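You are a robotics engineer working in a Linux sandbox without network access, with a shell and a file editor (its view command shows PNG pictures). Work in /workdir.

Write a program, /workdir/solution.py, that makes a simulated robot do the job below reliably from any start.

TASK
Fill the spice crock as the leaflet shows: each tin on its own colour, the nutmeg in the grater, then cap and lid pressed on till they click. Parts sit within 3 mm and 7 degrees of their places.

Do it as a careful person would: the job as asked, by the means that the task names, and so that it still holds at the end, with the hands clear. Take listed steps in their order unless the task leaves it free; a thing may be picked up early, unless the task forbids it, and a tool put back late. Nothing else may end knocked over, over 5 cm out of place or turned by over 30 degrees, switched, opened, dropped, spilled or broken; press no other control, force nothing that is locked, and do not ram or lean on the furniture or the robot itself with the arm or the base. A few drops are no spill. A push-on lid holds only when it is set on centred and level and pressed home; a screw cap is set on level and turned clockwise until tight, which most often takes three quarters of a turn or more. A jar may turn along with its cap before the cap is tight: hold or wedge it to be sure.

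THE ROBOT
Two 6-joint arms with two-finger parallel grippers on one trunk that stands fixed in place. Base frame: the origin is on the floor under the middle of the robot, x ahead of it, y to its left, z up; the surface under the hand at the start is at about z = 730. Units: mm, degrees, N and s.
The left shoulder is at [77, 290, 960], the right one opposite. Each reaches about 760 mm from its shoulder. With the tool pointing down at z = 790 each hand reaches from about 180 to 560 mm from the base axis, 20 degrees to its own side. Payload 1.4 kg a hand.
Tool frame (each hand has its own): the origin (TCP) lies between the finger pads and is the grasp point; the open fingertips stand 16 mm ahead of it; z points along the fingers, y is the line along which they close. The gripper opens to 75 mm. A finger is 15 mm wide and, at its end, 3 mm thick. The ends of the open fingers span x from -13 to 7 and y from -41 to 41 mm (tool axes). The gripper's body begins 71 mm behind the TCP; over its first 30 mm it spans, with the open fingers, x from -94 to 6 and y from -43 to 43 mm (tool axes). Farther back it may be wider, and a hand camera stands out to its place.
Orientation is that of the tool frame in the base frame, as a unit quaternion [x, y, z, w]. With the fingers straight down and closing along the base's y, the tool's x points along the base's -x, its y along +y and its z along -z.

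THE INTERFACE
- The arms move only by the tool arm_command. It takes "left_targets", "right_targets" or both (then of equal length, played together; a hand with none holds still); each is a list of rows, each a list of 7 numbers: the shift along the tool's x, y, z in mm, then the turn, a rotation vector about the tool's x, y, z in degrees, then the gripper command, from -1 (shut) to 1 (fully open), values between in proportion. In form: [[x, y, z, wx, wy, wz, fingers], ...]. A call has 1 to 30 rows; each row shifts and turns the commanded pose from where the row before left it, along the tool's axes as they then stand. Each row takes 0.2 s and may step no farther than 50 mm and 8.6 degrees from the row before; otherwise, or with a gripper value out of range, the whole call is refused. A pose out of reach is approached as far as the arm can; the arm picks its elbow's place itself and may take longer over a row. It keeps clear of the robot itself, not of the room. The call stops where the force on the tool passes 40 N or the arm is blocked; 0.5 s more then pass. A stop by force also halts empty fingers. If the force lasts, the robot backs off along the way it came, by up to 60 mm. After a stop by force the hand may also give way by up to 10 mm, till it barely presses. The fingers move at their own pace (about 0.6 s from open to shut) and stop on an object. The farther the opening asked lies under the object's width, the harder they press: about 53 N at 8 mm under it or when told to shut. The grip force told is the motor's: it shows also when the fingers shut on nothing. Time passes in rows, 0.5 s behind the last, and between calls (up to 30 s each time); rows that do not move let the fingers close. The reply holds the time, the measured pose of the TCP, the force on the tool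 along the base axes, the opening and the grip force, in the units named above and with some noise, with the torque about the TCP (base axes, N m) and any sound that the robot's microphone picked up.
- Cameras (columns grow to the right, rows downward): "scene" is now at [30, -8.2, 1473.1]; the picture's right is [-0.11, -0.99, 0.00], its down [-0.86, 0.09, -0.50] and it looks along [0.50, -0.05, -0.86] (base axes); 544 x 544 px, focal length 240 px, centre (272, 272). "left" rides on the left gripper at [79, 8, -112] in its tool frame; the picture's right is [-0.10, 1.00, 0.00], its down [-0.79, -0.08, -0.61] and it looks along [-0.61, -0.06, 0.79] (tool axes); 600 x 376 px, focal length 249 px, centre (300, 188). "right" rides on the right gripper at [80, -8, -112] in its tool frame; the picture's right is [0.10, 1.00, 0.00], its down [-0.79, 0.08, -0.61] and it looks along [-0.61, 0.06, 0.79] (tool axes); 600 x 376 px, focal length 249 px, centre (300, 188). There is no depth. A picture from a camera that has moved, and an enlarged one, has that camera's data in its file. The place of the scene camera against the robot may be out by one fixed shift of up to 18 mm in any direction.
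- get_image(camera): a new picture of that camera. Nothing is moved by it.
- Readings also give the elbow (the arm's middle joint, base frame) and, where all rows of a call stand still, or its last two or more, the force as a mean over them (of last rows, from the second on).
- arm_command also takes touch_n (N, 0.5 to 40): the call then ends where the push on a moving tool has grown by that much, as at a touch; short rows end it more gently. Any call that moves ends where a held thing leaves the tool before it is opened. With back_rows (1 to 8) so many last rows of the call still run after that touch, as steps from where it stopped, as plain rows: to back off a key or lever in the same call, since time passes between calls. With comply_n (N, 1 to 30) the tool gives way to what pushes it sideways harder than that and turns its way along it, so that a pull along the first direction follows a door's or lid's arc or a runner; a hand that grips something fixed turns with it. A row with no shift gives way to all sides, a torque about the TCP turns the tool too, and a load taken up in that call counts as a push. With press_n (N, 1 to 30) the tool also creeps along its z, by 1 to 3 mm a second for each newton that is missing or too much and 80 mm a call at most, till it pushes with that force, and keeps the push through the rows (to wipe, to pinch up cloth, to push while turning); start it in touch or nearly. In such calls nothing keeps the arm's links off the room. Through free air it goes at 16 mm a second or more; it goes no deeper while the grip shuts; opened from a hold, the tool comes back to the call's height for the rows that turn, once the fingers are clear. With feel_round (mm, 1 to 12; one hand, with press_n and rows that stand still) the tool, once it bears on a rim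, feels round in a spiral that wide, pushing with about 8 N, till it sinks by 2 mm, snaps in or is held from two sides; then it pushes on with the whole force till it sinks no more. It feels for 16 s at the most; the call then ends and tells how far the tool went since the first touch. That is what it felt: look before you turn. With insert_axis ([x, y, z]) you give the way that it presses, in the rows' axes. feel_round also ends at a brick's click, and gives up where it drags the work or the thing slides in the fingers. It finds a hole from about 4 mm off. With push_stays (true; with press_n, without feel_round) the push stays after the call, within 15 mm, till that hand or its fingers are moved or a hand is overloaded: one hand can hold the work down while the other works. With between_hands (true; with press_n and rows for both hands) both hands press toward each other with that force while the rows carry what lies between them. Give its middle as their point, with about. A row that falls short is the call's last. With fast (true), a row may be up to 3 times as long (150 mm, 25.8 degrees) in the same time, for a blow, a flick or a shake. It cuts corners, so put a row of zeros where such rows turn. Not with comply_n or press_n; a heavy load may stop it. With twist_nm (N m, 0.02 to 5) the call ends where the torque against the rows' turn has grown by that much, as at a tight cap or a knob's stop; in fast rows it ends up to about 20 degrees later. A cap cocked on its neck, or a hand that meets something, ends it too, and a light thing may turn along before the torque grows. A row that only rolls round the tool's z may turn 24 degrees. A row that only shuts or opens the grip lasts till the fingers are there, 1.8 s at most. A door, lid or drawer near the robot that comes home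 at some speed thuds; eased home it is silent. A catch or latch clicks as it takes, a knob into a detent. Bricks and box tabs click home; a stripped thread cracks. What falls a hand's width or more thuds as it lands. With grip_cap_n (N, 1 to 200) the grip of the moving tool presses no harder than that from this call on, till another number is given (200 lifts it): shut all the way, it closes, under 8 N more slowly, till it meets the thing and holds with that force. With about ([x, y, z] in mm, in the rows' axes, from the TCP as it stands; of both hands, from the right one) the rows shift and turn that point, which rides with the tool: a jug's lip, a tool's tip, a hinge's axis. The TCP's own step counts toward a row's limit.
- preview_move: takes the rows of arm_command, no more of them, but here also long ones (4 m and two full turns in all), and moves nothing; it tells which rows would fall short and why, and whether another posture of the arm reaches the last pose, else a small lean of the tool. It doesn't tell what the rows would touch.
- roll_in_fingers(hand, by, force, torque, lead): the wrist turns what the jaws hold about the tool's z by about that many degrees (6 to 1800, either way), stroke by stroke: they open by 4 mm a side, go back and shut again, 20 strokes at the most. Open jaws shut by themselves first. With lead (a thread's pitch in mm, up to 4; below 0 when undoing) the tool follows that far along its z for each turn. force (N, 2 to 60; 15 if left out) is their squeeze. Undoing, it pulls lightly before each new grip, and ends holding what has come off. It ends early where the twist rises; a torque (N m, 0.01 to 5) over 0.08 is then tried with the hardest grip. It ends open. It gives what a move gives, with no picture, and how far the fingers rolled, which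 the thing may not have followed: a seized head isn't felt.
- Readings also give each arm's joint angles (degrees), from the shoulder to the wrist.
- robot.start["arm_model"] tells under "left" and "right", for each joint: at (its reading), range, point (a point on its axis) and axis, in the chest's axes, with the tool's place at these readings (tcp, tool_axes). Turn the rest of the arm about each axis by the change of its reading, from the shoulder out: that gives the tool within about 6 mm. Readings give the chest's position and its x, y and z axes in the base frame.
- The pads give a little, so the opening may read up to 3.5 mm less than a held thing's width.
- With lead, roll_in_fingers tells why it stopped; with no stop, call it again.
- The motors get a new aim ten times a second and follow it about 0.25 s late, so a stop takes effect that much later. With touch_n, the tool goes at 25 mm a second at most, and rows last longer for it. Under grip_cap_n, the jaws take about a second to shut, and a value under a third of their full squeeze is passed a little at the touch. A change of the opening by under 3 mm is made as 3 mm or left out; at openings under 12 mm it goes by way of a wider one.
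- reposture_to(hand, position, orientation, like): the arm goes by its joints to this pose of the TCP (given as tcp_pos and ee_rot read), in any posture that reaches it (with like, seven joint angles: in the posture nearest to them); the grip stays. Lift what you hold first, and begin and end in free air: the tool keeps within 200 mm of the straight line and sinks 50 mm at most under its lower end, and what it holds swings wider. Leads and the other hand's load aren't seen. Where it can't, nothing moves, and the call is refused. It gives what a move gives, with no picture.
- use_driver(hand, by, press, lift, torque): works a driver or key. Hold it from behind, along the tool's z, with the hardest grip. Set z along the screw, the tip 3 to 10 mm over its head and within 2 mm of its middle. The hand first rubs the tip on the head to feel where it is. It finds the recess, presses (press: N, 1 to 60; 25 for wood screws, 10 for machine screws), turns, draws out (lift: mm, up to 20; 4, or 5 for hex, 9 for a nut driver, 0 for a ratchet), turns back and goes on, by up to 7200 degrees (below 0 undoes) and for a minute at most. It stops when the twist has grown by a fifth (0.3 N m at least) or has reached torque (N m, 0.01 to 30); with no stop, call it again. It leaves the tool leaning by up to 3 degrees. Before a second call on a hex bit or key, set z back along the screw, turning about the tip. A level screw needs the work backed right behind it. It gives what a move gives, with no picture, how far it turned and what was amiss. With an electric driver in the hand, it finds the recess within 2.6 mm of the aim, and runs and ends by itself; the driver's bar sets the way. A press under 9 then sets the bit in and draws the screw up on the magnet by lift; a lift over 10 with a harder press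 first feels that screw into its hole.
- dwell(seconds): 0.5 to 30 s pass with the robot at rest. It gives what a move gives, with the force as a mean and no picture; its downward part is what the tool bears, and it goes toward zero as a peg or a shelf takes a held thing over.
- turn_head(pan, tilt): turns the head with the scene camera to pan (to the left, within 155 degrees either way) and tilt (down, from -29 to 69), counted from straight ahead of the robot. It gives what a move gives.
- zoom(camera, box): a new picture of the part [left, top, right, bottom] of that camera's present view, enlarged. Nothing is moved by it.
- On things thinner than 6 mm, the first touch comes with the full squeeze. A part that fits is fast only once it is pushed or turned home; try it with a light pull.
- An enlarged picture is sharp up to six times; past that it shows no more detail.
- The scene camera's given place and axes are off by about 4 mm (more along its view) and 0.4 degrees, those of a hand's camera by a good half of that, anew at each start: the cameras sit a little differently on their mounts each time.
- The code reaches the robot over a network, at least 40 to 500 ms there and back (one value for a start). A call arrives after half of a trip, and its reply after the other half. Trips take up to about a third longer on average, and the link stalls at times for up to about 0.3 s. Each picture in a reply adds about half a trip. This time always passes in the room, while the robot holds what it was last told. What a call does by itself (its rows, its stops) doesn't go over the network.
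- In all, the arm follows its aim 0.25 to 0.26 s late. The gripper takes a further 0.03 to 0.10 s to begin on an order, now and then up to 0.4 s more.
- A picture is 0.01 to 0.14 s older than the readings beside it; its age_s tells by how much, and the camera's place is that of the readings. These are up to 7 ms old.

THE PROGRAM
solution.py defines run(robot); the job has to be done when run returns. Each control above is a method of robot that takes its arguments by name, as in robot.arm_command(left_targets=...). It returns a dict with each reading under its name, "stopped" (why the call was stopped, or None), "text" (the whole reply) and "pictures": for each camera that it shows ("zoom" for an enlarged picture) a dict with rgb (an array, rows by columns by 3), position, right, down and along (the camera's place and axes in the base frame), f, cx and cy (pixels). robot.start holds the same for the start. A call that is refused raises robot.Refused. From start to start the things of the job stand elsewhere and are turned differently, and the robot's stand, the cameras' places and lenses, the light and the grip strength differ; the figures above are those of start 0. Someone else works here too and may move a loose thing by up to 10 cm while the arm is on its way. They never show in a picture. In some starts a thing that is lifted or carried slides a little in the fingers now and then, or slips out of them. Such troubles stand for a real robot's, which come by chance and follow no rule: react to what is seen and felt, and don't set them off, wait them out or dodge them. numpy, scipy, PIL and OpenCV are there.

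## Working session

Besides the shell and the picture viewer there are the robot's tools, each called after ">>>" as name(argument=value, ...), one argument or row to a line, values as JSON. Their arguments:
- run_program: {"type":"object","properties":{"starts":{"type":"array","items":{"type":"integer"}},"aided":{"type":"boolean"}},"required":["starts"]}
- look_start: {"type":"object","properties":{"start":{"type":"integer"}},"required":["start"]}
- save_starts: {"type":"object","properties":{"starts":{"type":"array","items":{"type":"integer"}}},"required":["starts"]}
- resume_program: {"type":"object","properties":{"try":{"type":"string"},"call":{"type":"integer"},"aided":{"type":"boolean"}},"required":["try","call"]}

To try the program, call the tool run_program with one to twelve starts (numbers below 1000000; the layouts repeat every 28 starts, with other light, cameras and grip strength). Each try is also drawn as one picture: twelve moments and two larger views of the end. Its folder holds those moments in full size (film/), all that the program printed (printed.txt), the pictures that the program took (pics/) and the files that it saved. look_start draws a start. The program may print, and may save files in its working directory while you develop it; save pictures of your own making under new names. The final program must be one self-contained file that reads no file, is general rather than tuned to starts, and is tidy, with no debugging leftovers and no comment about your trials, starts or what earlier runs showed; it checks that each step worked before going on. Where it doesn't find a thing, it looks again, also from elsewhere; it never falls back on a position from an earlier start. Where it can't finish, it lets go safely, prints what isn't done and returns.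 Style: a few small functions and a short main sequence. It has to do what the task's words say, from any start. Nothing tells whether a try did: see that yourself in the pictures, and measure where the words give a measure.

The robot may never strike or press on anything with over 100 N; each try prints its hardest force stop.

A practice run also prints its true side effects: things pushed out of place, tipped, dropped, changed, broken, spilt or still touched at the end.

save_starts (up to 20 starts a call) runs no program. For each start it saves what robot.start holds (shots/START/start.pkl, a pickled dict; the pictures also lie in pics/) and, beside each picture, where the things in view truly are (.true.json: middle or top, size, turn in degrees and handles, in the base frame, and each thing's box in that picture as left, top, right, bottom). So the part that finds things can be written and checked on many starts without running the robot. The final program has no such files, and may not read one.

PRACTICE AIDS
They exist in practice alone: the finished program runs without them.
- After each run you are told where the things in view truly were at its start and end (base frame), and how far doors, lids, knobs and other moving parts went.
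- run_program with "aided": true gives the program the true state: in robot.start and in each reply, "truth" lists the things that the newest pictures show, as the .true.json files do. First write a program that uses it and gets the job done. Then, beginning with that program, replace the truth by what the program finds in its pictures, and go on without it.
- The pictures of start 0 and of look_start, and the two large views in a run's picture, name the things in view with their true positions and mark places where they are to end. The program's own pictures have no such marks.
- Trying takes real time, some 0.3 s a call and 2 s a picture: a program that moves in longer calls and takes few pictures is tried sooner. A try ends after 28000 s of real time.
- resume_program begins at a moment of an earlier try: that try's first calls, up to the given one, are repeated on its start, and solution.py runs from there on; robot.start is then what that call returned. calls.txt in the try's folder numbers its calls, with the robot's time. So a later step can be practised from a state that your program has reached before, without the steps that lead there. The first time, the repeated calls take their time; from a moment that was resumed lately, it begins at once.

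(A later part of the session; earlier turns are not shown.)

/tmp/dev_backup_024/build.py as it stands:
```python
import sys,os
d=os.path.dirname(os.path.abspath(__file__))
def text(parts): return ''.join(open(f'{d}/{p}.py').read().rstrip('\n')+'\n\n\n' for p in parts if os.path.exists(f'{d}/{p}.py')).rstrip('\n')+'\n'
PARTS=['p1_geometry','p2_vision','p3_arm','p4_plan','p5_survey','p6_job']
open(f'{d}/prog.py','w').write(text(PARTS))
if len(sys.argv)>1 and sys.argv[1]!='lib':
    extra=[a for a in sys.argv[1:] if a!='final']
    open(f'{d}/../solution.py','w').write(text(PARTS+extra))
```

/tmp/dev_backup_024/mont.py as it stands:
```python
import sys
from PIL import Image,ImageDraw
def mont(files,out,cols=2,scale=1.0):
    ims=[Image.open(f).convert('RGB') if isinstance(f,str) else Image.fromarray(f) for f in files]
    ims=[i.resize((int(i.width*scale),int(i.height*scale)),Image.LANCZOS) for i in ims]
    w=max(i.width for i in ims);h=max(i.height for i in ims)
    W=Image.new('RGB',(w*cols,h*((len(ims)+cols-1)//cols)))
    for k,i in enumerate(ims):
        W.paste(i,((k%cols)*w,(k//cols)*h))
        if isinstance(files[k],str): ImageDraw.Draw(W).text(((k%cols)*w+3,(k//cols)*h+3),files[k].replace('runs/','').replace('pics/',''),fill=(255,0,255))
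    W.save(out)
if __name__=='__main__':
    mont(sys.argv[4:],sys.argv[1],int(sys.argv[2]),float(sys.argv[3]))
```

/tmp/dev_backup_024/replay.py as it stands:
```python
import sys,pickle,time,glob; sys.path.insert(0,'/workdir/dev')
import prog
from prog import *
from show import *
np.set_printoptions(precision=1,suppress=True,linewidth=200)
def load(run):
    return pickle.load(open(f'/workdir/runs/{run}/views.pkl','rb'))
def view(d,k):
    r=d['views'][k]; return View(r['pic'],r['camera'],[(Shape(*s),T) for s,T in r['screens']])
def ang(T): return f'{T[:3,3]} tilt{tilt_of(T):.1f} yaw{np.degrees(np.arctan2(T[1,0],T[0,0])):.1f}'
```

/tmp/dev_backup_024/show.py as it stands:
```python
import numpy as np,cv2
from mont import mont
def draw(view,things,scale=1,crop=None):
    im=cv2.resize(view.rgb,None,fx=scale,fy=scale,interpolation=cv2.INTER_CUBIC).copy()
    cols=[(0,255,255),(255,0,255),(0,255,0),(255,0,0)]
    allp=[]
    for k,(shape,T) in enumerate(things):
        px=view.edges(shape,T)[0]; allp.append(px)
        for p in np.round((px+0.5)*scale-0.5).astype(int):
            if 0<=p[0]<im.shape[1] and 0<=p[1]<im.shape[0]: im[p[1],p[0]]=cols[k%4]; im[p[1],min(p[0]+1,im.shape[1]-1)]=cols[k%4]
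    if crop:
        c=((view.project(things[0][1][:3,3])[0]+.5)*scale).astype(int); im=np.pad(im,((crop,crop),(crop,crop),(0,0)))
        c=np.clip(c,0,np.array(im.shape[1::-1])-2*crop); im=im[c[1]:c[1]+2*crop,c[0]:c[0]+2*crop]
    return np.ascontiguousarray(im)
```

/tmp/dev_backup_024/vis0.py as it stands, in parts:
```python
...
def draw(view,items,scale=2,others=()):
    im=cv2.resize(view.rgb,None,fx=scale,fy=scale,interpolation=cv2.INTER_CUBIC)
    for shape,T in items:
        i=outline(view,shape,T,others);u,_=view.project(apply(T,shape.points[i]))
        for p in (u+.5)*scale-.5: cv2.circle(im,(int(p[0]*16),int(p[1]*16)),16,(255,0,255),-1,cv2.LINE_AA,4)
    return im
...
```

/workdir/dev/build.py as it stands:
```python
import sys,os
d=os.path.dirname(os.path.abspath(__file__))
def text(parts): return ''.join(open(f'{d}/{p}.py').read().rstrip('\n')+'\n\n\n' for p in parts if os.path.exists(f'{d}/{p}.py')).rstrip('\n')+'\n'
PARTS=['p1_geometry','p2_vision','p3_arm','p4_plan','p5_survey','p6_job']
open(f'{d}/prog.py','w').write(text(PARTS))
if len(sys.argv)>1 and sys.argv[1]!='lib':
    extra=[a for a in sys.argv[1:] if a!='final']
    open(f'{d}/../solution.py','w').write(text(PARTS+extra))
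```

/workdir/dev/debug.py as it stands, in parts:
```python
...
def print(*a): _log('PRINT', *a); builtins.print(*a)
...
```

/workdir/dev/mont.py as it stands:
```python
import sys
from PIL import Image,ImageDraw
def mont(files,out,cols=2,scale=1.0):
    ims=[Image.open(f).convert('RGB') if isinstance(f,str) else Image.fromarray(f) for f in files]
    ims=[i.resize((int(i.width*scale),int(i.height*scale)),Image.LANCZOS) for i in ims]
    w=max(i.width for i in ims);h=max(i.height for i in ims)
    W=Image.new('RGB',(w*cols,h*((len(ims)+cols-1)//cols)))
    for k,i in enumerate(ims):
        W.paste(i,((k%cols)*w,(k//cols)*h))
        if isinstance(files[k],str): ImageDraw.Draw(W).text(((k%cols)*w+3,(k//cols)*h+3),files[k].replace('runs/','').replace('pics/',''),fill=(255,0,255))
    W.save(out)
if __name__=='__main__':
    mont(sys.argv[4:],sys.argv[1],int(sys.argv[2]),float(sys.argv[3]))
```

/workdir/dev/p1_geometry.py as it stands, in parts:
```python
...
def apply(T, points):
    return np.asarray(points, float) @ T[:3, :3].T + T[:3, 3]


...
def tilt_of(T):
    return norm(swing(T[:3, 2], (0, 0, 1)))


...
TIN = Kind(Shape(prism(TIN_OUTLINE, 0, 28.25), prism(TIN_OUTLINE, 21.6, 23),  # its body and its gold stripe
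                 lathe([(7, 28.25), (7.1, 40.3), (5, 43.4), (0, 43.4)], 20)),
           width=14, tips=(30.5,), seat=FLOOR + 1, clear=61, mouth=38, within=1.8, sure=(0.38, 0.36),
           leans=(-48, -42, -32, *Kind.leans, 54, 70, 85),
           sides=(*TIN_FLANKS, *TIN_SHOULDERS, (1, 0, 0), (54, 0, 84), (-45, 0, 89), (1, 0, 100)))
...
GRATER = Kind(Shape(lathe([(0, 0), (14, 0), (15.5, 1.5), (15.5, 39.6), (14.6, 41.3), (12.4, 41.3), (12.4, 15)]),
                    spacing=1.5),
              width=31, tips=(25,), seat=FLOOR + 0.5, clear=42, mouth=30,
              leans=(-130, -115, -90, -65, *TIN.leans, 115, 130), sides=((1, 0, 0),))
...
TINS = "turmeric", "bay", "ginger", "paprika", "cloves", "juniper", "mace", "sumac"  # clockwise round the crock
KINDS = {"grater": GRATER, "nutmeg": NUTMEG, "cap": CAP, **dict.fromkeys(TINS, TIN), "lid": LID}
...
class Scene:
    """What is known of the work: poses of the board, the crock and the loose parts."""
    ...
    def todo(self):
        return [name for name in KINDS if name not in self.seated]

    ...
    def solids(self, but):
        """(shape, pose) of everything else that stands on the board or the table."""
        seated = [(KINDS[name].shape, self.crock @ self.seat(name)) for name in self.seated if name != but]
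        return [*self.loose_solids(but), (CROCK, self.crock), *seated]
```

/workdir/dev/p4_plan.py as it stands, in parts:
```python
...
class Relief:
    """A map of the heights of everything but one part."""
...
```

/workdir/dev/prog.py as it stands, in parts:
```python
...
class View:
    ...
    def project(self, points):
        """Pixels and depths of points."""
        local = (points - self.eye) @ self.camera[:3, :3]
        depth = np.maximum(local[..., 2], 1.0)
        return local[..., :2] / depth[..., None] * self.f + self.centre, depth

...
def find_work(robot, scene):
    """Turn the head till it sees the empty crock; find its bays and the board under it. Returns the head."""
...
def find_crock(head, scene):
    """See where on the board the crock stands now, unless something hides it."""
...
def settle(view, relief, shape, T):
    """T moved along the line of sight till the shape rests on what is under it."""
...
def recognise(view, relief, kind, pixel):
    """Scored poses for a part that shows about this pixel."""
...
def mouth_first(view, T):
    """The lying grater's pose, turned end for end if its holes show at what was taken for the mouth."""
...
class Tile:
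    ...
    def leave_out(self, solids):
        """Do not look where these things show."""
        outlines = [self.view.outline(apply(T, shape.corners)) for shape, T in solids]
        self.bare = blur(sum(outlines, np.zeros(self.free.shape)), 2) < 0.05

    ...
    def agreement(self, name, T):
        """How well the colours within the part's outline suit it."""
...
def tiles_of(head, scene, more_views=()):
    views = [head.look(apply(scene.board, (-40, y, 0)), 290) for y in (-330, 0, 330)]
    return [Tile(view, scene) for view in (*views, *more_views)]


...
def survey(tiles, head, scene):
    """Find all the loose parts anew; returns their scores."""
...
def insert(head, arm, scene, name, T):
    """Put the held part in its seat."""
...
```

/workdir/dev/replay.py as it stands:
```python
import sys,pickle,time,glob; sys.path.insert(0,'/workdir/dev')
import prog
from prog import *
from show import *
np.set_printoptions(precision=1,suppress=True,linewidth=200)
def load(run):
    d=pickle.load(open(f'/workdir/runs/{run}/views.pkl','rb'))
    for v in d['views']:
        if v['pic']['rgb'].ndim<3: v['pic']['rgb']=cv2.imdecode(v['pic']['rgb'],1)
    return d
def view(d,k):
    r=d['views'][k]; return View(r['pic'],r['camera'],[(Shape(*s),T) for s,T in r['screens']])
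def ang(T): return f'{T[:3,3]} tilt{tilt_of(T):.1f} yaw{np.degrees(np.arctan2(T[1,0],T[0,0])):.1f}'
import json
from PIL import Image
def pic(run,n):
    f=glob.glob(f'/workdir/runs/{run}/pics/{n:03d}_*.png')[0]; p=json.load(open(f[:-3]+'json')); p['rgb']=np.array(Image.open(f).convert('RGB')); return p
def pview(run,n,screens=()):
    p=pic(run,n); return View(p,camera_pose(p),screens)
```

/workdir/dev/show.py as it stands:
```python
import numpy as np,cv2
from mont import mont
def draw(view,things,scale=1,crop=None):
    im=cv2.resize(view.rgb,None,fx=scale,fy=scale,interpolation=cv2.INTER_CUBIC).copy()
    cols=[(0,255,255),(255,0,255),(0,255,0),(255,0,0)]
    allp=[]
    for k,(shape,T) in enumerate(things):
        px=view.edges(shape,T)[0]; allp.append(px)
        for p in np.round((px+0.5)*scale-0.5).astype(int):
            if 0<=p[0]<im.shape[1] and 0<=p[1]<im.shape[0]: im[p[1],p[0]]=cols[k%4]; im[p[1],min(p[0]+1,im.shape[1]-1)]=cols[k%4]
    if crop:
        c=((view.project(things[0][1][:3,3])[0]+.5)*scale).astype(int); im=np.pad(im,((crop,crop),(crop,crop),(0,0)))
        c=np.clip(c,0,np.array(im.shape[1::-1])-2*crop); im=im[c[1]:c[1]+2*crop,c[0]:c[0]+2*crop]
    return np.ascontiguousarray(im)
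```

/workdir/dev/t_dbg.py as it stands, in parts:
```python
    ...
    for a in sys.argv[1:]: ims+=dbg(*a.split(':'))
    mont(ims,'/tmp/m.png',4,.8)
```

```bash
cd /workdir/dev && cat > only.py <<'EOF'
_move0, _effort0 = move, effort
def move(head, arms, scene, name):
    if scene.seated: raise KeyError('test done')
    if 'first' not in _D:
        _D['first'] = max(TINS, key=lambda n: tilt_of(scene.loose[n]) if n in scene.loose else 0)
        old = dict(KINDS); KINDS.clear(); KINDS.update({_D['first']: TIN, **old}); _D['force'] = 1
    try: return _move0(head, arms, scene, scene.todo[0])
    finally: _D['force'] = 0
def effort(arms, relief, kind, places, opened=1.0):
    return _effort0(arms, relief, kind, places, opened) + (30 if _D.get('force') and kind is TIN and len(places) == 1 and opened == 1 else 0)
EOF
python3 build.py debug only
```

```text
(no output)
```

>>> run_program(
  starts=[15,43,14,19],
  aided=true,
)

```text
start 15: the program ran to its end; ended at 223 s after 73 calls; force stops 0; side effects: none; picture: runs/029_start15/film.png
truly, at the start (base frame, mm): round spice crock middle [484.0, -6.0, 759.0], turned -90.0 degrees; paprika wedge tin middle [440.0, -254.0, 764.0], turned 180.0 degrees; ginger wedge tin middle [537.0, -341.0, 764.0], turned -150.0 degrees; bay wedge tin middle [442.0, -331.0, 764.0], turned -173.0 degrees; turmeric wedge tin middle [538.0, -166.0, 764.0], turned 170.0 degrees; sumac wedge tin middle [399.0, -437.0, 764.0], turned 138.0 degrees; mace wedge tin middle [536.0, -259.0, 764.0], turned 135.0 degrees; juniper wedge tin middle [543.0, -453.0, 764.0], turned -30.0 degrees; cloves wedge tin middle [336.0, -155.0, 748.0], turned -92.0 degrees; nutmeg grater middle [587.0, 397.0, 763.0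], turned 101.0 degrees; whole nutmeg middle [588.0, 335.0, 752.0], turned -152.0 degrees; grater cap middle [525.0, 475.0, 744.0], turned -52.0 degrees; spice crock lid middle [449.0, 229.0, 775.0], turned 175.0 degrees
truly, at the end (base frame, mm): round spice crock middle [484.0, -6.0, 759.0], turned -90.0 degrees; paprika wedge tin middle [440.0, -254.0, 764.0], turned 180.0 degrees; ginger wedge tin middle [537.0, -341.0, 764.0], turned -150.0 degrees; bay wedge tin middle [442.0, -331.0, 764.0], turned -173.0 degrees; turmeric wedge tin middle [538.0, -166.0, 764.0], turned 170.0 degrees; sumac wedge tin middle [399.0, -437.0, 764.0], turned 138.0 degrees; mace wedge tin middle [536.0, -259.0, 764.0], turned 135.0 degrees; juniper wedge tin middle [543.0, -453.0, 764.0], turned -30.0 degrees; cloves wedge tin middle [447.0, -43.0, 772.0], turned -135.0 degrees; nutmeg grater middle [587.0, 397.0, 763.0], turned 101.0 degrees; whole nutmeg middle [588.0, 335.0, 752.0], turned -152.0 degrees; grater cap middle [525.0, 475.0, 744.0], turned -52.0 degrees; spice crock lid middle [449.0, 229.0, 775.0], turned 175.0 degrees
 raise KeyError('test done')
                     ^^^^^^^^^^^^^^^^^^^^^^^^^^^
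KeyError: 'test done'

start 43: the program ran to its end; ended at 199 s after 72 calls; force stops 0; side effects: none; picture: runs/029_start43/film.png
truly, at the start (base frame, mm): round spice crock middle [484.0, -6.0, 759.0], turned -90.0 degrees; paprika wedge tin middle [440.0, -254.0, 764.0], turned 180.0 degrees; ginger wedge tin middle [537.0, -341.0, 764.0], turned -150.0 degrees; bay wedge tin middle [442.0, -331.0, 764.0], turned -173.0 degrees; turmeric wedge tin middle [538.0, -166.0, 764.0], turned 170.0 degrees; sumac wedge tin middle [399.0, -437.0, 764.0], turned 138.0 degrees; mace wedge tin middle [536.0, -259.0, 764.0], turned 135.0 degrees; juniper wedge tin middle [543.0, -453.0, 764.0], turned -30.0 degrees; cloves wedge tin middle [336.0, -155.0, 748.0], turned -92.0 degrees; nutmeg grater middle [587.0, 397.0, 763.0], turned 101.0 degrees; grater cap middle [525.0, 475.0, 744.0], turned -52.0 degrees; spice crock lid middle [449.0, 229.0, 775.0], turned 175.0 degrees; grey work board middle [488.0, -6.0, 738.0], turned -90.0 degrees
truly, at the end (base frame, mm): round spice crock middle [484.0, -6.0, 759.0], turned -90.0 degrees; paprika wedge tin middle [440.0, -254.0, 764.0], turned 180.0 degrees; ginger wedge tin middle [537.0, -341.0, 764.0], turned -150.0 degrees; bay wedge tin middle [442.0, -331.0, 764.0], turned -173.0 degrees; turmeric wedge tin middle [538.0, -166.0, 764.0], turned 170.0 degrees; sumac wedge tin middle [399.0, -437.0, 764.0], turned 138.0 degrees; mace wedge tin middle [536.0, -259.0, 764.0], turned 135.0 degrees; juniper wedge tin middle [543.0, -453.0, 764.0], turned -30.0 degrees; cloves wedge tin middle [446.0, -43.0, 772.0], turned -136.0 degrees; nutmeg grater middle [587.0, 397.0, 763.0],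 turned 101.0 degrees; whole nutmeg middle [588.0, 335.0, 752.0], turned -152.0 degrees; grater cap middle [525.0, 475.0, 744.0], turned -52.0 degrees; spice crock lid middle [449.0, 229.0, 775.0], turned 175.0 degrees
 raise KeyError('test done')
                     ^^^^^^^^^^^^^^^^^^^^^^^^^^^
KeyError: 'test done'

start 14: the program ran to its end; ended at 225 s after 95 calls; force stops 0; side effects: none; picture: runs/029_start14/film.png
truly, at the start (base frame, mm): round spice crock middle [524.0, 52.0, 759.0], turned -90.0 degrees; paprika wedge tin middle [363.0, -185.0, 752.0], turned -77.0 degrees; ginger wedge tin middle [575.0, -283.0, 764.0], turned -150.0 degrees; bay wedge tin middle [369.0, -295.0, 748.0], turned -86.0 degrees; turmeric wedge tin middle [576.0, -106.0, 764.0], turned 24.0 degrees; sumac wedge tin middle [451.0, -398.0, 764.0], turned 14.0 degrees; mace wedge tin middle [575.0, -202.0, 764.0], turned 135.0 degrees; juniper wedge tin middle [555.0, -437.0, 759.0], turned 144.0 degrees; cloves wedge tin middle [474.0, -168.0, 764.0], turned -122.0 degrees; nutmeg grater middle [437.0, 506.0, 763.0], turned -169.0 degrees; whole nutmeg middle [429.0, 413.0, 752.0], turned 148.0 degrees; grater cap middle [563.0, 488.0, 749.0], turned -78.0 degrees; spice crock lid middle [530.0, 274.0, 775.0], turned -90.0 degrees; grey work board middle [528.0, 52.0, 738.0], turned -90.0 degrees
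truly, at the end (base frame, mm): round spice crock middle [524.0, 52.0, 759.0], turned -90.0 degrees; paprika wedge tin middle [363.0, -185.0, 752.0], turned -77.0 degrees; ginger wedge tin middle [575.0, -283.0, 764.0], turned -150.0 degrees; bay wedge tin middle [578.0, 51.0, 772.0], turned -1.0 degrees; turmeric wedge tin middle [576.0, -106.0, 764.0], turned 24.0 degrees; sumac wedge tin middle [451.0, -398.0, 764.0], turned 14.0 degrees; mace wedge tin middle [575.0, -202.0, 764.0], turned 135.0 degrees; juniper wedge tin middle [555.0, -437.0, 759.0], turned 144.0 degrees; cloves wedge tin middle [474.0, -168.0, 764.0], turned -122.0 degrees; nutmeg grater middle [437.0, 506.0, 763.0], turned -169.0 degrees; whole nutmeg middle [429.0, 413.0, 752.0], turned 148.0 degrees; grater cap middle [563.0, 488.0, 749.0], turned -78.0 degrees; spice crock lid middle [530.0, 274.0, 775.0], turned -90.0 degrees
 raise KeyError('test done')
                     ^^^^^^^^^^^^^^^^^^^^^^^^^^^
KeyError: 'test done'

start 19: the program ran to its end; ended at 166 s after 75 calls; force stops 0; side effects: none; picture: runs/029_start19/film.png
truly, at the start (base frame, mm): round spice crock middle [523.0, 40.0, 759.0], turned -90.0 degrees; paprika wedge tin middle [424.0, -120.0, 764.0], turned 82.0 degrees; ginger wedge tin middle [588.0, -308.0, 764.0], turned -98.0 degrees; bay wedge tin middle [484.0, -275.0, 764.0], turned -96.0 degrees; turmeric wedge tin middle [578.0, -119.0, 764.0], turned 170.0 degrees; sumac wedge tin middle [428.0, -468.0, 748.0], turned -4.0 degrees; mace wedge tin middle [576.0, -213.0, 764.0], turned 135.0 degrees; juniper wedge tin middle [622.0, -405.0, 764.0], turned -37.0 degrees; cloves wedge tin middle [374.0, -252.0, 752.0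], turned 50.0 degrees; nutmeg grater middle [611.0, 486.0, 763.0], turned 78.0 degrees; whole nutmeg middle [427.0, 458.0, 752.0], turned -160.0 degrees; spice crock lid middle [437.0, 268.0, 775.0], turned 7.0 degrees; grey work board middle [527.0, 40.0, 738.0], turned -90.0 degrees
truly, at the end (base frame, mm): round spice crock middle [524.0, 40.0, 759.0], turned -90.0 degrees; paprika wedge tin middle [424.0, -120.0, 764.0], turned 82.0 degrees; ginger wedge tin middle [588.0, -308.0, 764.0], turned -98.0 degrees; bay wedge tin middle [484.0, -275.0, 764.0], turned -96.0 degrees; turmeric wedge tin middle [578.0, -119.0, 764.0], turned 170.0 degrees; sumac wedge tin middle [525.0, 93.0, 772.0], turned 90.0 degrees; mace wedge tin middle [576.0, -213.0, 764.0], turned 135.0 degrees; juniper wedge tin middle [623.0, -405.0, 764.0], turned -37.0 degrees; cloves wedge tin middle [374.0, -252.0, 752.0], turned 50.0 degrees; nutmeg grater middle [611.0, 486.0, 763.0], turned 78.0 degrees; whole nutmeg middle [427.0, 458.0, 752.0], turned -160.0 degrees; grater cap middle [619.0, 312.0, 749.0], turned -147.0 degrees; spice crock lid middle [437.0, 268.0, 775.0], turned 7.0 degrees
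 raise KeyError('test done')
                     ^^^^^^^^^^^^^^^^^^^^^^^^^^^
KeyError: 'test done'
```

```bash
cd /workdir; cp dev/final_v1.txt solution.py; for s in 15 43 14 19; do echo == $s; sed -n '/survey ->/,$p' runs/029_start$s/log.txt | grep -v "crock 0\|survey ->\|CMD" | cut -c1-200 | head -40; done
```

```text
== 15
plan -> cloves FACES true r210.0 z748.0 t90 seen tilt89.8 yaw-90.1 right lean -45 pick q[ 37  54  94  33  -5 -49] s354 put [339.2  93.4 755.7] q[ 64  38  63  24  -8 -91] s439 final False
[38 #23] pick right cloves
  v15 cloves 0.61 [ 367.1 -148.5  748.3] tilt92.2 yaw-91.7 moved [-0.7 -1.7 -7.4 -0.7 -2.3 -0.6]
  v16 cloves 0.67 [ 365.  -147.8  747.2] tilt92.1 yaw-91.7 moved [-2.1  0.7 -1.1  0.1  0.1 -0.1]
  reach -> off [ 0.   0.7  0.5  0.1  0.  -0.2]
  set_fingers -> w 29.1
  v17 cloves 0.70 [ 363.2 -147.   774. ] tilt92.3 yaw-91.7 moved [-1.1  0.5  0.4  0.1  0.   0.1]
[89 #32] set_down right cloves
  v18 cloves 0.64 [337.7  94.1 782.8] tilt90.3 yaw-22.5 moved [ 0.1 -0.   0.3 -0.   0.  -0. ]
plan -> cloves  true r168.5 z748.0 t90 seen tilt91.6 yaw-20.0 right lean -42 pick q[ 46  54 120 114  21 -13] s259 put [457.  -35.5 754.9] q[16 34 66 29 39 86] s433 final True
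[122 #47] pick right cloves
  v25 cloves 0.54 [347.3  91.  760.7] tilt92.3 yaw-20.9 moved [-1.9  1.9  4.7  0.1 -1.7 -0.6]
  v26 cloves 0.62 [343.7  92.1 760.9] tilt91.0 yaw-20.2 moved [-3.5  1.   0.2 -1.1  0.7  0.1]
  reach -> off [-0.3  0.4  0.7 -0.1  0.2 -0.2]
  set_fingers -> w 13.0
  v27 cloves 0.69 [338.1  78.9 782.6] tilt90.9 yaw-20.4 moved [ 0.8  4.7  0.4  0.6 -0.2  0.7]
[187 #56] insert right cloves
  v28 cloves 0.65 [460.  -35.4 818.1] tilt0.4 yaw-133.6 moved [-0.2  0.4 -0.1  0.6  0.5  0.2]
  v29 cloves 0.64 [461.6 -38.  819.6] tilt3.9 yaw-134.5 moved [ 0.  -0.1  0.4  0.  -0.1 -0.1]
  v30 cloves 0.67 [459.8 -34.8 810.9] tilt4.0 yaw-134.0 moved [0.  0.  0.  0.1 0.  0. ]
  line_up -> [ 0.5 -2.  53.2  0.1  0.1] true r50.2 z826.0 t1
  press -> at [-1.3 -1.3  3.2  0.6  0.5] F[-0.6 -1.2  2.1]
  lower -> True cloves [-1.3 -1.3  3.2  0.6  0.5]
v32 cloves 0.49 [458.4 -34.2 755.2] tilt1.8 yaw-134.1 moved [ 1.5  1.   0.1  0.9 -1.2  1. ]
stays_in -> cloves True true r52.3 z772.0 t0
Traceback (most recent call last):
  File "solution.py", line 1350, in run
    try: _run(_Robot(robot))
         ~~~~^^^^^^^^^^^^^^^
  File "solution.py", line 1239, in run
    fill(head, arms, scene)
    ~~~~^^^^^^^^^^^^^^^^^^^
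  File "solution.py", line 1224, in fill
    move(head, arms, scene, scene.todo[0])
    ~~~~^^^^^^^^^^^^^^^^^^^^^^^^^^^^^^^^^^
  File "solution.py", line 1359, in move
    if scene.seated: raise KeyError('test done')
                     ^^^^^^^^^^^^^^^^^^^^^^^^^^^
KeyError: 'test done'

== 43
plan -> cloves FACES true r210.0 z748.0 t90 seen tilt89.1 yaw-90.0 right lean -45 pick q[ 37  55  94  34  -4 -49] s352 put [330.5  80.2 761.5] q[ 64  38  62  23  -7 -92] s442 final False
[39 #23] pick right cloves
  v15 cloves 0.63 [ 359.2 -164.4  752.9] tilt91.8 yaw-92.0 moved [ 0.5 -3.1 -8.6 -1.9 -2.7 -0.9]
  v16 cloves 0.75 [ 356.5 -162.7  752.1] tilt91.7 yaw-91.9 moved [-2.8  1.6 -0.8  0.   0.2  0. ]
  reach -> off [-0.3  0.3 -0.1 -0.   0.2 -0.1]
  set_fingers -> w 29.0
  v17 cloves 0.74 [ 353.8 -160.7  779. ] tilt91.7 yaw-91.8 moved [-1.4  0.   1.6  0.   0.1  0.2]
[90 #32] set_down right cloves
  v18 cloves 0.68 [328.6  78.  786.6] tilt89.0 yaw-21.3 moved [ 0.   0.   0.1  0.   0.  -0.1]
plan -> cloves  true r173.2 z748.0 t90 seen tilt91.0 yaw-18.7 right lean -42 pick q[ 47  54 119 113  21 -13] s264 put [448.5 -50.5 760.2] q[16 34 65 27 40 86] s436 final True
[123 #46] pick right cloves
  v24 cloves 0.58 [335.7  80.5 766.2] tilt91.4 yaw-18.5 moved [-2.7  1.4  4.9 -0.2 -1.9  0.3]
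  v25 cloves 0.70 [331.8  81.7 766.7] tilt90.7 yaw-17.6 moved [-3.8  1.2  0.5 -0.6  0.3  0.6]
  reach -> off [-1.1  0.8 -0.1  0.2  0.3  0.1]
  set_fingers -> w 13.0
  v26 cloves 0.70 [328.4  69.  790.8] tilt90.9 yaw-20.5 moved [ 0.3  0.  -1.1  0.3  0.4 -2.2]
[163 #55] insert right cloves
  v27 cloves 0.72 [449.7 -53.2 823.1] tilt0.8 yaw-134.4 moved [ 0.2  0.3 -0.1  0.6 -0.1 -0. ]
  v28 cloves 0.73 [452.1 -54.1 820.2] tilt4.2 yaw-134.6 moved [-0.   0.2 -0.2  0.2  0.   0.1]
  v29 cloves 0.70 [451.4 -52.7 817.2] tilt4.0 yaw-134.5 moved [-0.1 -0.4  0.5 -0.4  0.1 -0.1]
  line_up -> [ 0.3 -3.8 55.7 -0.3 -0.1] true r50.9 z828.0 t1
  press -> at [-1.6 -3.   0.8  0.4  0.7] F[-1.  -1.1  2.3]
  lower -> True cloves [-1.6 -3.   0.8  0.4  0.7]
v31 cloves 0.53 [449.  -48.9 760.4] tilt2.4 yaw-134.3 moved [ 0.6  1.4  0.2  1.8 -1.   0.9]
stays_in -> cloves True true r53.0 z772.0 t0
Traceback (most recent call last):
  File "solution.py", line 1350, in run
    try: _run(_Robot(robot))
         ~~~~^^^^^^^^^^^^^^^
  File "solution.py", line 1239, in run
    fill(head, arms, scene)
    ~~~~^^^^^^^^^^^^^^^^^^^
  File "solution.py", line 1224, in fill
    move(head, arms, scene, scene.todo[0])
    ~~~~^^^^^^^^^^^^^^^^^^^^^^^^^^^^^^^^^^
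  File "solution.py", line 1359, in move
    if scene.seated: raise KeyError('test done')
                     ^^^^^^^^^^^^^^^^^^^^^^^^^^^
KeyError: 'test done'

== 14
plan -> bay FACES true r380.0 z748.0 t90 seen tilt89.3 yaw-84.6 right lean -45 pick q[ 14  60 105  41  -7 -77] s316 put [386.2 -84.  760.1] q[33 37 62 17  3 14] s443 final False
[37 #23] pick right bay
  v15 bay 0.65 [ 401.4 -293.2  754.9] tilt92.5 yaw-85.9 moved [ 1.9 -8.2 -5.2 -2.  -3.4  0.1]
  v16 bay 0.71 [ 398.7 -291.8  754.6] tilt92.7 yaw-86.1 moved [-2.6  1.4 -0.4 -0.  -0.2 -0.1]
  reach -> off [ 0.4  1.5 -0.5  0.2 -0.2 -0. ]
  set_fingers -> w 29.1
  v17 bay 0.72 [ 396.6 -291.6  781.9] tilt92.8 yaw-86.3 moved [-0.6  1.5  0.1 -0.1  0.  -0.2]
[76 #33] set_down right bay
  v18 bay 0.74 [391.3 -81.9 787. ] tilt89.2 yaw-156.5 moved [-0.  -0.   0.1  0.  -0.   0. ]
plan -> bay  true r199.3 z748.0 t90 seen tilt90.0 yaw-156.8 left lean -42 pick q[-46  51 108 102 -14  18] s304 put [370.8 360.6 740.8] q[ 33  37  83  19 -34 -45] s386 final False
[100 #47] pick left bay
  v25 bay 0.53 [388.  -91.1 756.3] tilt91.4 yaw-158.2 moved [ 1.6 -3.1 -3.8 -1.7  0.6 -0.8]
  v26 bay 0.55 [388.8 -91.3 756.1] tilt91.2 yaw-157.2 moved [ 0.9 -0.2 -0.2  0.3 -0.1  0.9]
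  reach -> off [ 0.7  0.   0.2  0.2 -0.1 -0.1]
  set_fingers -> w 13.0
  v27 bay 0.65 [385.8 -76.5 781.2] tilt90.8 yaw-158.6 moved [-0.6 -1.3  1.1  0.8  0.  -2.2]
[152 #56] set_down left bay
  v28 bay 0.70 [375.3 361.7 767.8] tilt1.8 yaw21.2 moved [ 0.1 -0.   0.   0.1 -0.1  0.2]
plan -> bay  true r336.0 z752.0 t0 seen tilt0.7 yaw24.3 left lean 32 pick q[ 12  77 133  86 -10  22] s206 put [587.9  62.2 760.2] q[-25  32  50  48  -4  11] s468 final True
[174 #69] pick left bay
  v34 bay 0.61 [373.8 357.7 736.8] tilt0.5 yaw24.0 moved [-0.2 -1.3 -4.5 -0.8  0.2 -0.3]
  v35 bay 0.59 [374.2 358.9 736.3] tilt0.7 yaw24.4 moved [ 0.5  1.2 -0.5 -0.  -0.2  0.4]
  reach -> off [ 0.5  0.8  0.1  0.2 -0.2 -0. ]
  set_fingers -> w 12.9
  v36 bay 0.62 [374.7 360.  764.8] tilt0.5 yaw23.7 moved [-0.6  0.9  1.1 -0.1  0.3 -0.4]
[192 #78] insert left bay
  v37 bay 0.61 [588.3  64.5 823.3] tilt0.5 yaw-0.2 moved [ 1.1 -0.5 -0.8  0.2 -0.3  0.5]
  v38 bay 0.62 [585.   57.1 822.1] tilt1.3 yaw0.1 moved [-0.2  0.2  0.2 -0.1  0.1 -0.1]
  v39 bay 0.61 [588.5  61.5 813.4] tilt0.8 yaw-0.3 moved [ 0.2 -0.1 -0.1  0.1 -0.1  0. ]
  line_up -> [ 0.   0.1 55.  -0.1 -0.1] true r51.0 z827.0 t1
  press -> at [ 2.9 -1.2 -0.5 -0.3 -0.5] F[-0.9 -0.1  3.1]
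  lower -> True bay [ 2.9 -1.2 -0.5 -0.3 -0.5]
v41 bay 0.60 [589.5  61.3 760.3] tilt0.9 yaw-0.8 moved [ 1.5 -0.9  0.1 -0.7  0.4 -0.5]
stays_in -> bay True true r54.0 z772.0 t0
Traceback (most recent call last):
  File "solution.py", line 1350, in run
    try: _run(_Robot(robot))
         ~~~~^^^^^^^^^^^^^^^
  File "solution.py", line 1239, in run
    fill(head, arms, scene)
== 19
plan -> sumac FACES true r516.8 z748.0 t90 seen tilt87.9 yaw-4.2 right lean 45 pick q[-21  42  69  28  -1 -15] s425 put [368.3  58.1 762.9] q[44 35 56 20  0 89] s456 final False
[35 #23] pick right sumac
  v15 sumac 0.75 [ 424.7 -458.7  759.7] tilt90.0 yaw-2.6 moved [ 2.4 -7.  -3.1  2.1 -0.5  2.5]
  v16 sumac 0.72 [ 425.  -458.   758.6] tilt89.8 yaw-2.6 moved [ 0.3  0.8 -1.2 -0.1  0.9 -0.2]
  reach -> off [ 1.5 -0.   0.8 -0.  -0.3 -0.3]
  set_fingers -> w 29.2
  v17 sumac 0.76 [ 424.3 -457.7  782.3] tilt90.0 yaw-3.3 moved [ 0.2 -0.9  0.2 -0.1  0.4 -0.6]
[73 #32] set_down right sumac
  v18 sumac 0.74 [367.   60.  794.5] tilt88.3 yaw-42.8 moved [-0.   0.1  0.4 -0.4 -0.4  0.1]
plan -> sumac  true r160.2 z748.0 t90 seen tilt89.9 yaw-43.2 left lean 48 pick q[-63  29  71  25  40  66] s421 put [514.4  87.4 762.7] q[-25  54  99  91   3   0] s337 final True
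[98 #45] pick left sumac
  v24 sumac 0.73 [374.6  45.6 771.8] tilt91.3 yaw-44.6 moved [ 3.8 -6.9  9.   1.7 -0.2 -0.8]
  v25 sumac 0.67 [374.3  44.2 770.7] tilt91.3 yaw-44.4 moved [-0.3 -1.4 -1.1  0.   0.1  0.1]
  reach -> off [-0.1  0.8 -0.4  0.4 -0.2 -0.1]
  set_fingers -> w 12.8
  v26 sumac 0.71 [362.2  29.2 795. ] tilt91.4 yaw-43.9 moved [-0.7  0.6  1.   0.5 -0.1  0.4]
[135 #58] insert left sumac
  v27 sumac 0.78 [514.7  93.7 831.9] tilt1.3 yaw90.7 moved [ 0.1  0.1 -0.   0.1 -0.1  0.2]
  v28 sumac 0.76 [512.5  79.8 817.2] tilt2.0 yaw90.3 moved [ 0. -0.  0. -0. -0.  0.]
  v29 sumac 0.76 [516.2  84.4 811.9] tilt0.3 yaw90.6 moved [ 0.1 -0.  -0.1  0.   0.   0.1]
  line_up -> [-0.1  0.7 52.8 -0.   0. ] true r54.0 z824.0 t0
  press -> at [ 4.3  1.5 -1.7 -0.2 -1.1] F[-1.  -0.3  3.2]
  lower -> True sumac [ 4.3  1.5 -1.7 -0.2 -1.1]
v31 sumac 0.66 [517.9  88.5 762.9] tilt0.8 yaw89.9 moved [ 1.8  1.4  0.2  0.3 -0.8  0.4]
stays_in -> sumac True true r53.0 z772.0 t0
Traceback (most recent call last):
  File "solution.py", line 1350, in run
    try: _run(_Robot(robot))
         ~~~~^^^^^^^^^^^^^^^
  File "solution.py", line 1239, in run
    fill(head, arms, scene)
    ~~~~^^^^^^^^^^^^^^^^^^^
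  File "solution.py", line 1224, in fill
    move(head, arms, scene, scene.todo[0])
    ~~~~^^^^^^^^^^^^^^^^^^^^^^^^^^^^^^^^^^
  File "solution.py", line 1359, in move
    if scene.seated: raise KeyError('test done')
                     ^^^^^^^^^^^^^^^^^^^^^^^^^^^
KeyError: 'test done'
```

```bash
cd /workdir; cat > dev/hand.py <<'EOF'
# list hand-camera pictures of a run: python3 hand.py RUN [out first count]
import sys,glob,json
from mont import mont
def hands(run):
    out=[]
    for f in sorted(glob.glob(f'/workdir/runs/{run}/pics/*_zoom.json')):
        j=json.load(open(f))
        if j['position'][2]<1300: out.append(f[:-4]+'png')
    return out
if __name__=='__main__':
    h=hands(sys.argv[1]); a,n=int(sys.argv[3]),int(sys.argv[4])
    import os; os.chdir(f'/workdir/runs/{sys.argv[1]}/pics')
    mont([f.split('/')[-1] for f in h[a:a+n]],sys.argv[2],5,0.42); print(len(h))
EOF
cd dev; python3 hand.py 026_start160 /tmp/a.png 10 20; python3 hand.py 026_start157 /tmp/b.png 10 15
```

```text
91
89
```

View /tmp/a.png

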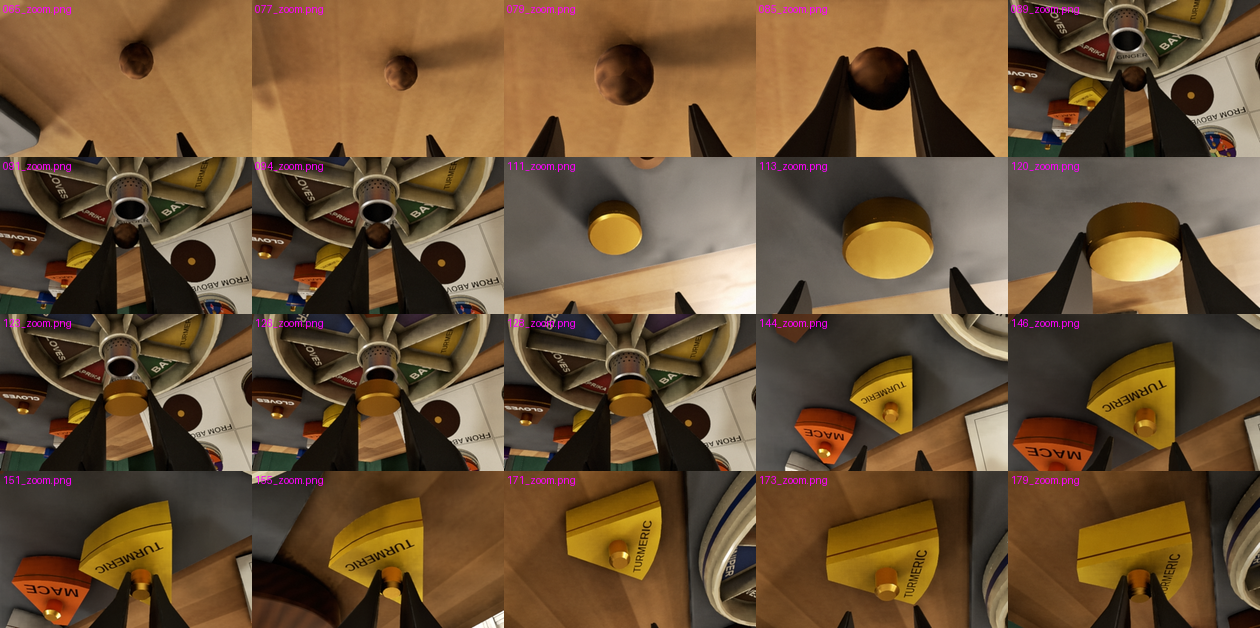

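View /tmp/b.png

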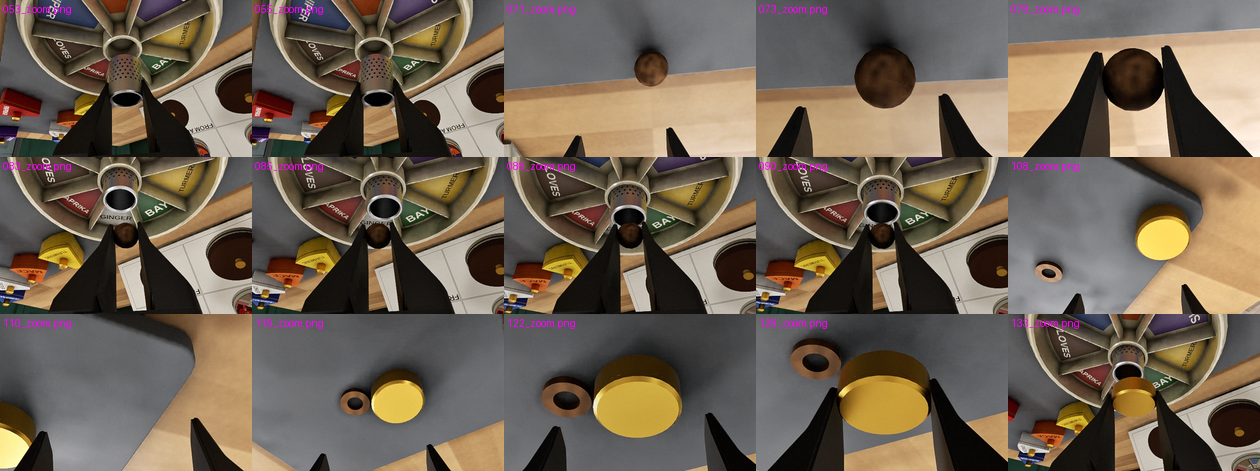

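```bash
cd /workdir/dev; python3 hand.py 026_start140 /tmp/a.png 4 15; python3 hand.py 026_start141 /tmp/b.png 4 20
```

```text
82
97
```

View /tmp/a.png

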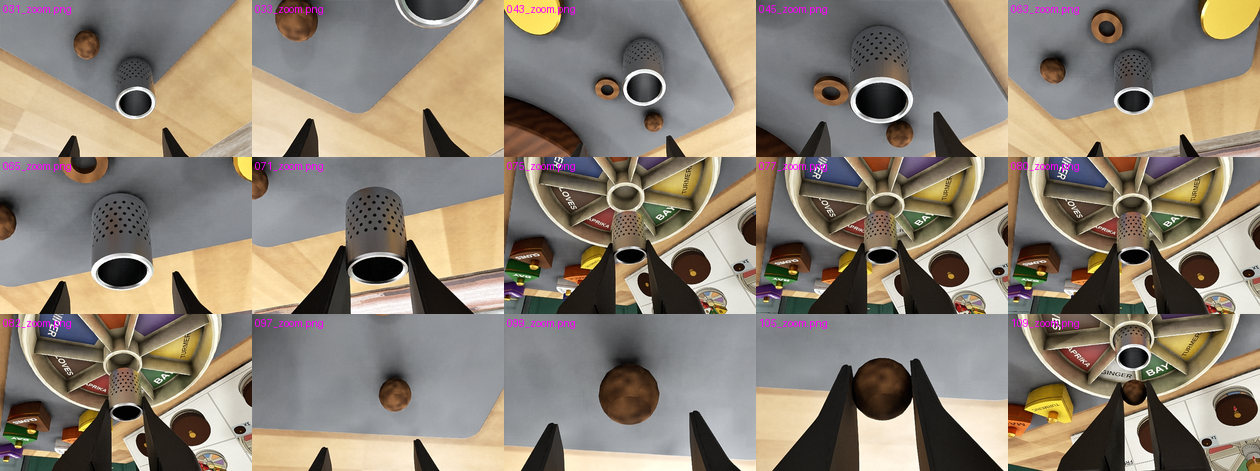

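View /tmp/b.png

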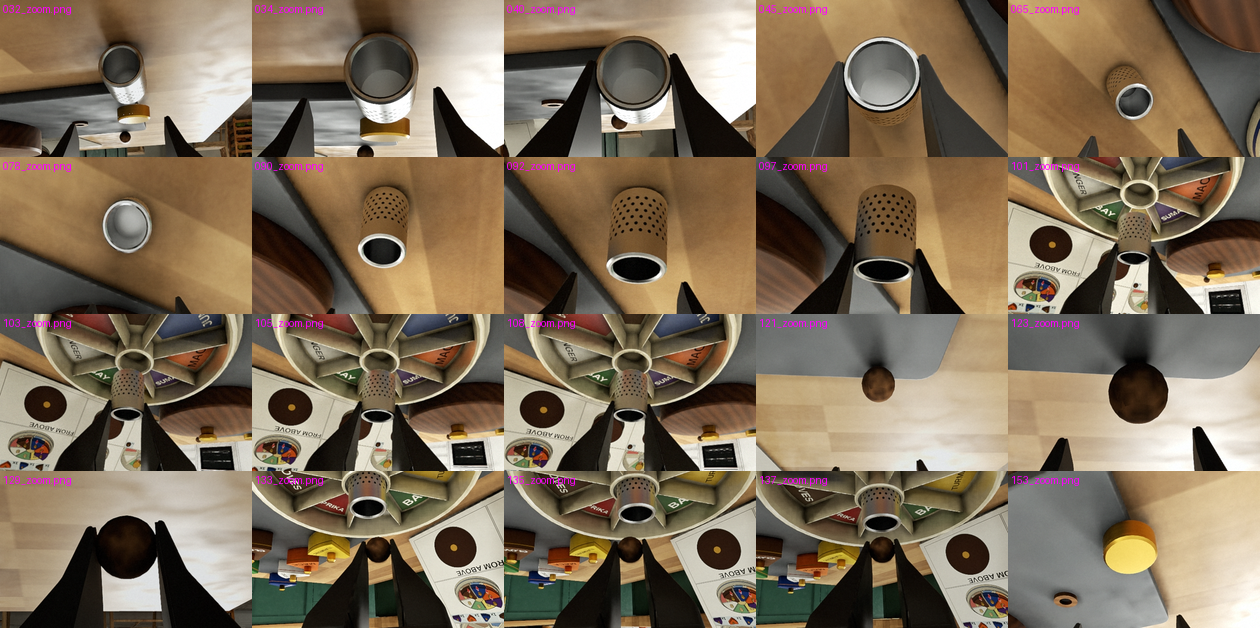

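```bash
cd /workdir/dev; ls ../runs/026_start141/pics | grep png | head -50 | tr '\n' ' ' | sed 's/_zoom.png//g'; cat > /tmp/c141.py <<'EOF'
import sys; sys.path.insert(0,'/workdir/dev')
from replay import *
RUN='026_start141'
class H:
    def __init__(s,ns): s.ns=list(ns)
    def look(s,*a): return pview(RUN,s.ns.pop(0) if len(s.ns)>1 else s.ns[0])
ns=sorted(int(f.split('/')[-1][:3]) for f in glob.glob(f'/workdir/runs/{RUN}/pics/*_zoom.png'))
sc=Scene(); h=H(ns[:2]); prog.Head=lambda *a:h; find_work(None,sc)
later=[n for n in ns if 45<n<65]; print(later)
h=H(later); find_crock(h,sc); tiles=tiles_of(h,sc); r=survey(tiles,h,sc)
print(r['grater'],ang(sc.loose['grater']))
t=tiles[2]; T=sc.loose['grater']; rel=Relief(replace(sc,loose={}),but='grater',margin=1)
ims=[]
for t in tiles[1:]:
    t.leave_out(sc.solids('grater')); px=t.view.project(apply(T,(0,0,20)))[0]
    if not ((px>0)&(px<544)).all(): continue
    F=[]
    for P,s in recognise(t.view,rel,GRATER,px):
        P=settle(t.view,rel,GRATER.shape,mouth_first(t.view,P)); F.append((s*t.agreement('grater',P),s,P))
    F.sort(key=lambda f:-f[0])
    for f in F[:3]+[f for f in F if tilt_of(f[2])<10][:2]: print(round(f[0],2),round(f[1],2),ang(f[2])); ims.append(draw(t.view,[(GRATER.shape,f[2])],4,110))
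mont(ims,'/tmp/m.png',5,1)
EOF
python3 /tmp/c141.py
```

```text
000_left.png 000_right.png 000_scene.png 005_scene.png 006 007 010 011 014 015 018 019 022 023 024 025 026 027 028 032 034 040 045 054 056 057 058 059 060 065 069 070 071 072 073 074 078 080 081 082 083 084 085 090 092 097 101 103 105 108 [54, 56, 57, 58, 59, 60]
0.40014686044493797 [391.9 183.  752.7] tilt29.7 yaw1.5
0.35 0.42 [357.5 165.5 762.8] tilt92.1 yaw-151.4
0.34 0.4 [357.6 165.4 762.3] tilt91.4 yaw-152.0
0.32 0.37 [360.4 161.1 763.7] tilt93.5 yaw-144.4
0.29 0.56 [375.7 174.6 746.1] tilt0.9 yaw0.6
0.29 0.55 [375.8 174.7 746.1] tilt1.0 yaw0.8
0.37 0.57 [375.3 174.5 746.1] tilt0.6 yaw1.8
0.36 0.55 [375.4 174.3 746.1] tilt0.7 yaw1.6
0.33 0.39 [359.  163.7 762.7] tilt92.0 yaw-146.8
0.37 0.57 [375.3 174.5 746.1] tilt0.6 yaw1.8
0.36 0.55 [375.4 174.3 746.1] tilt0.7 yaw1.6
```

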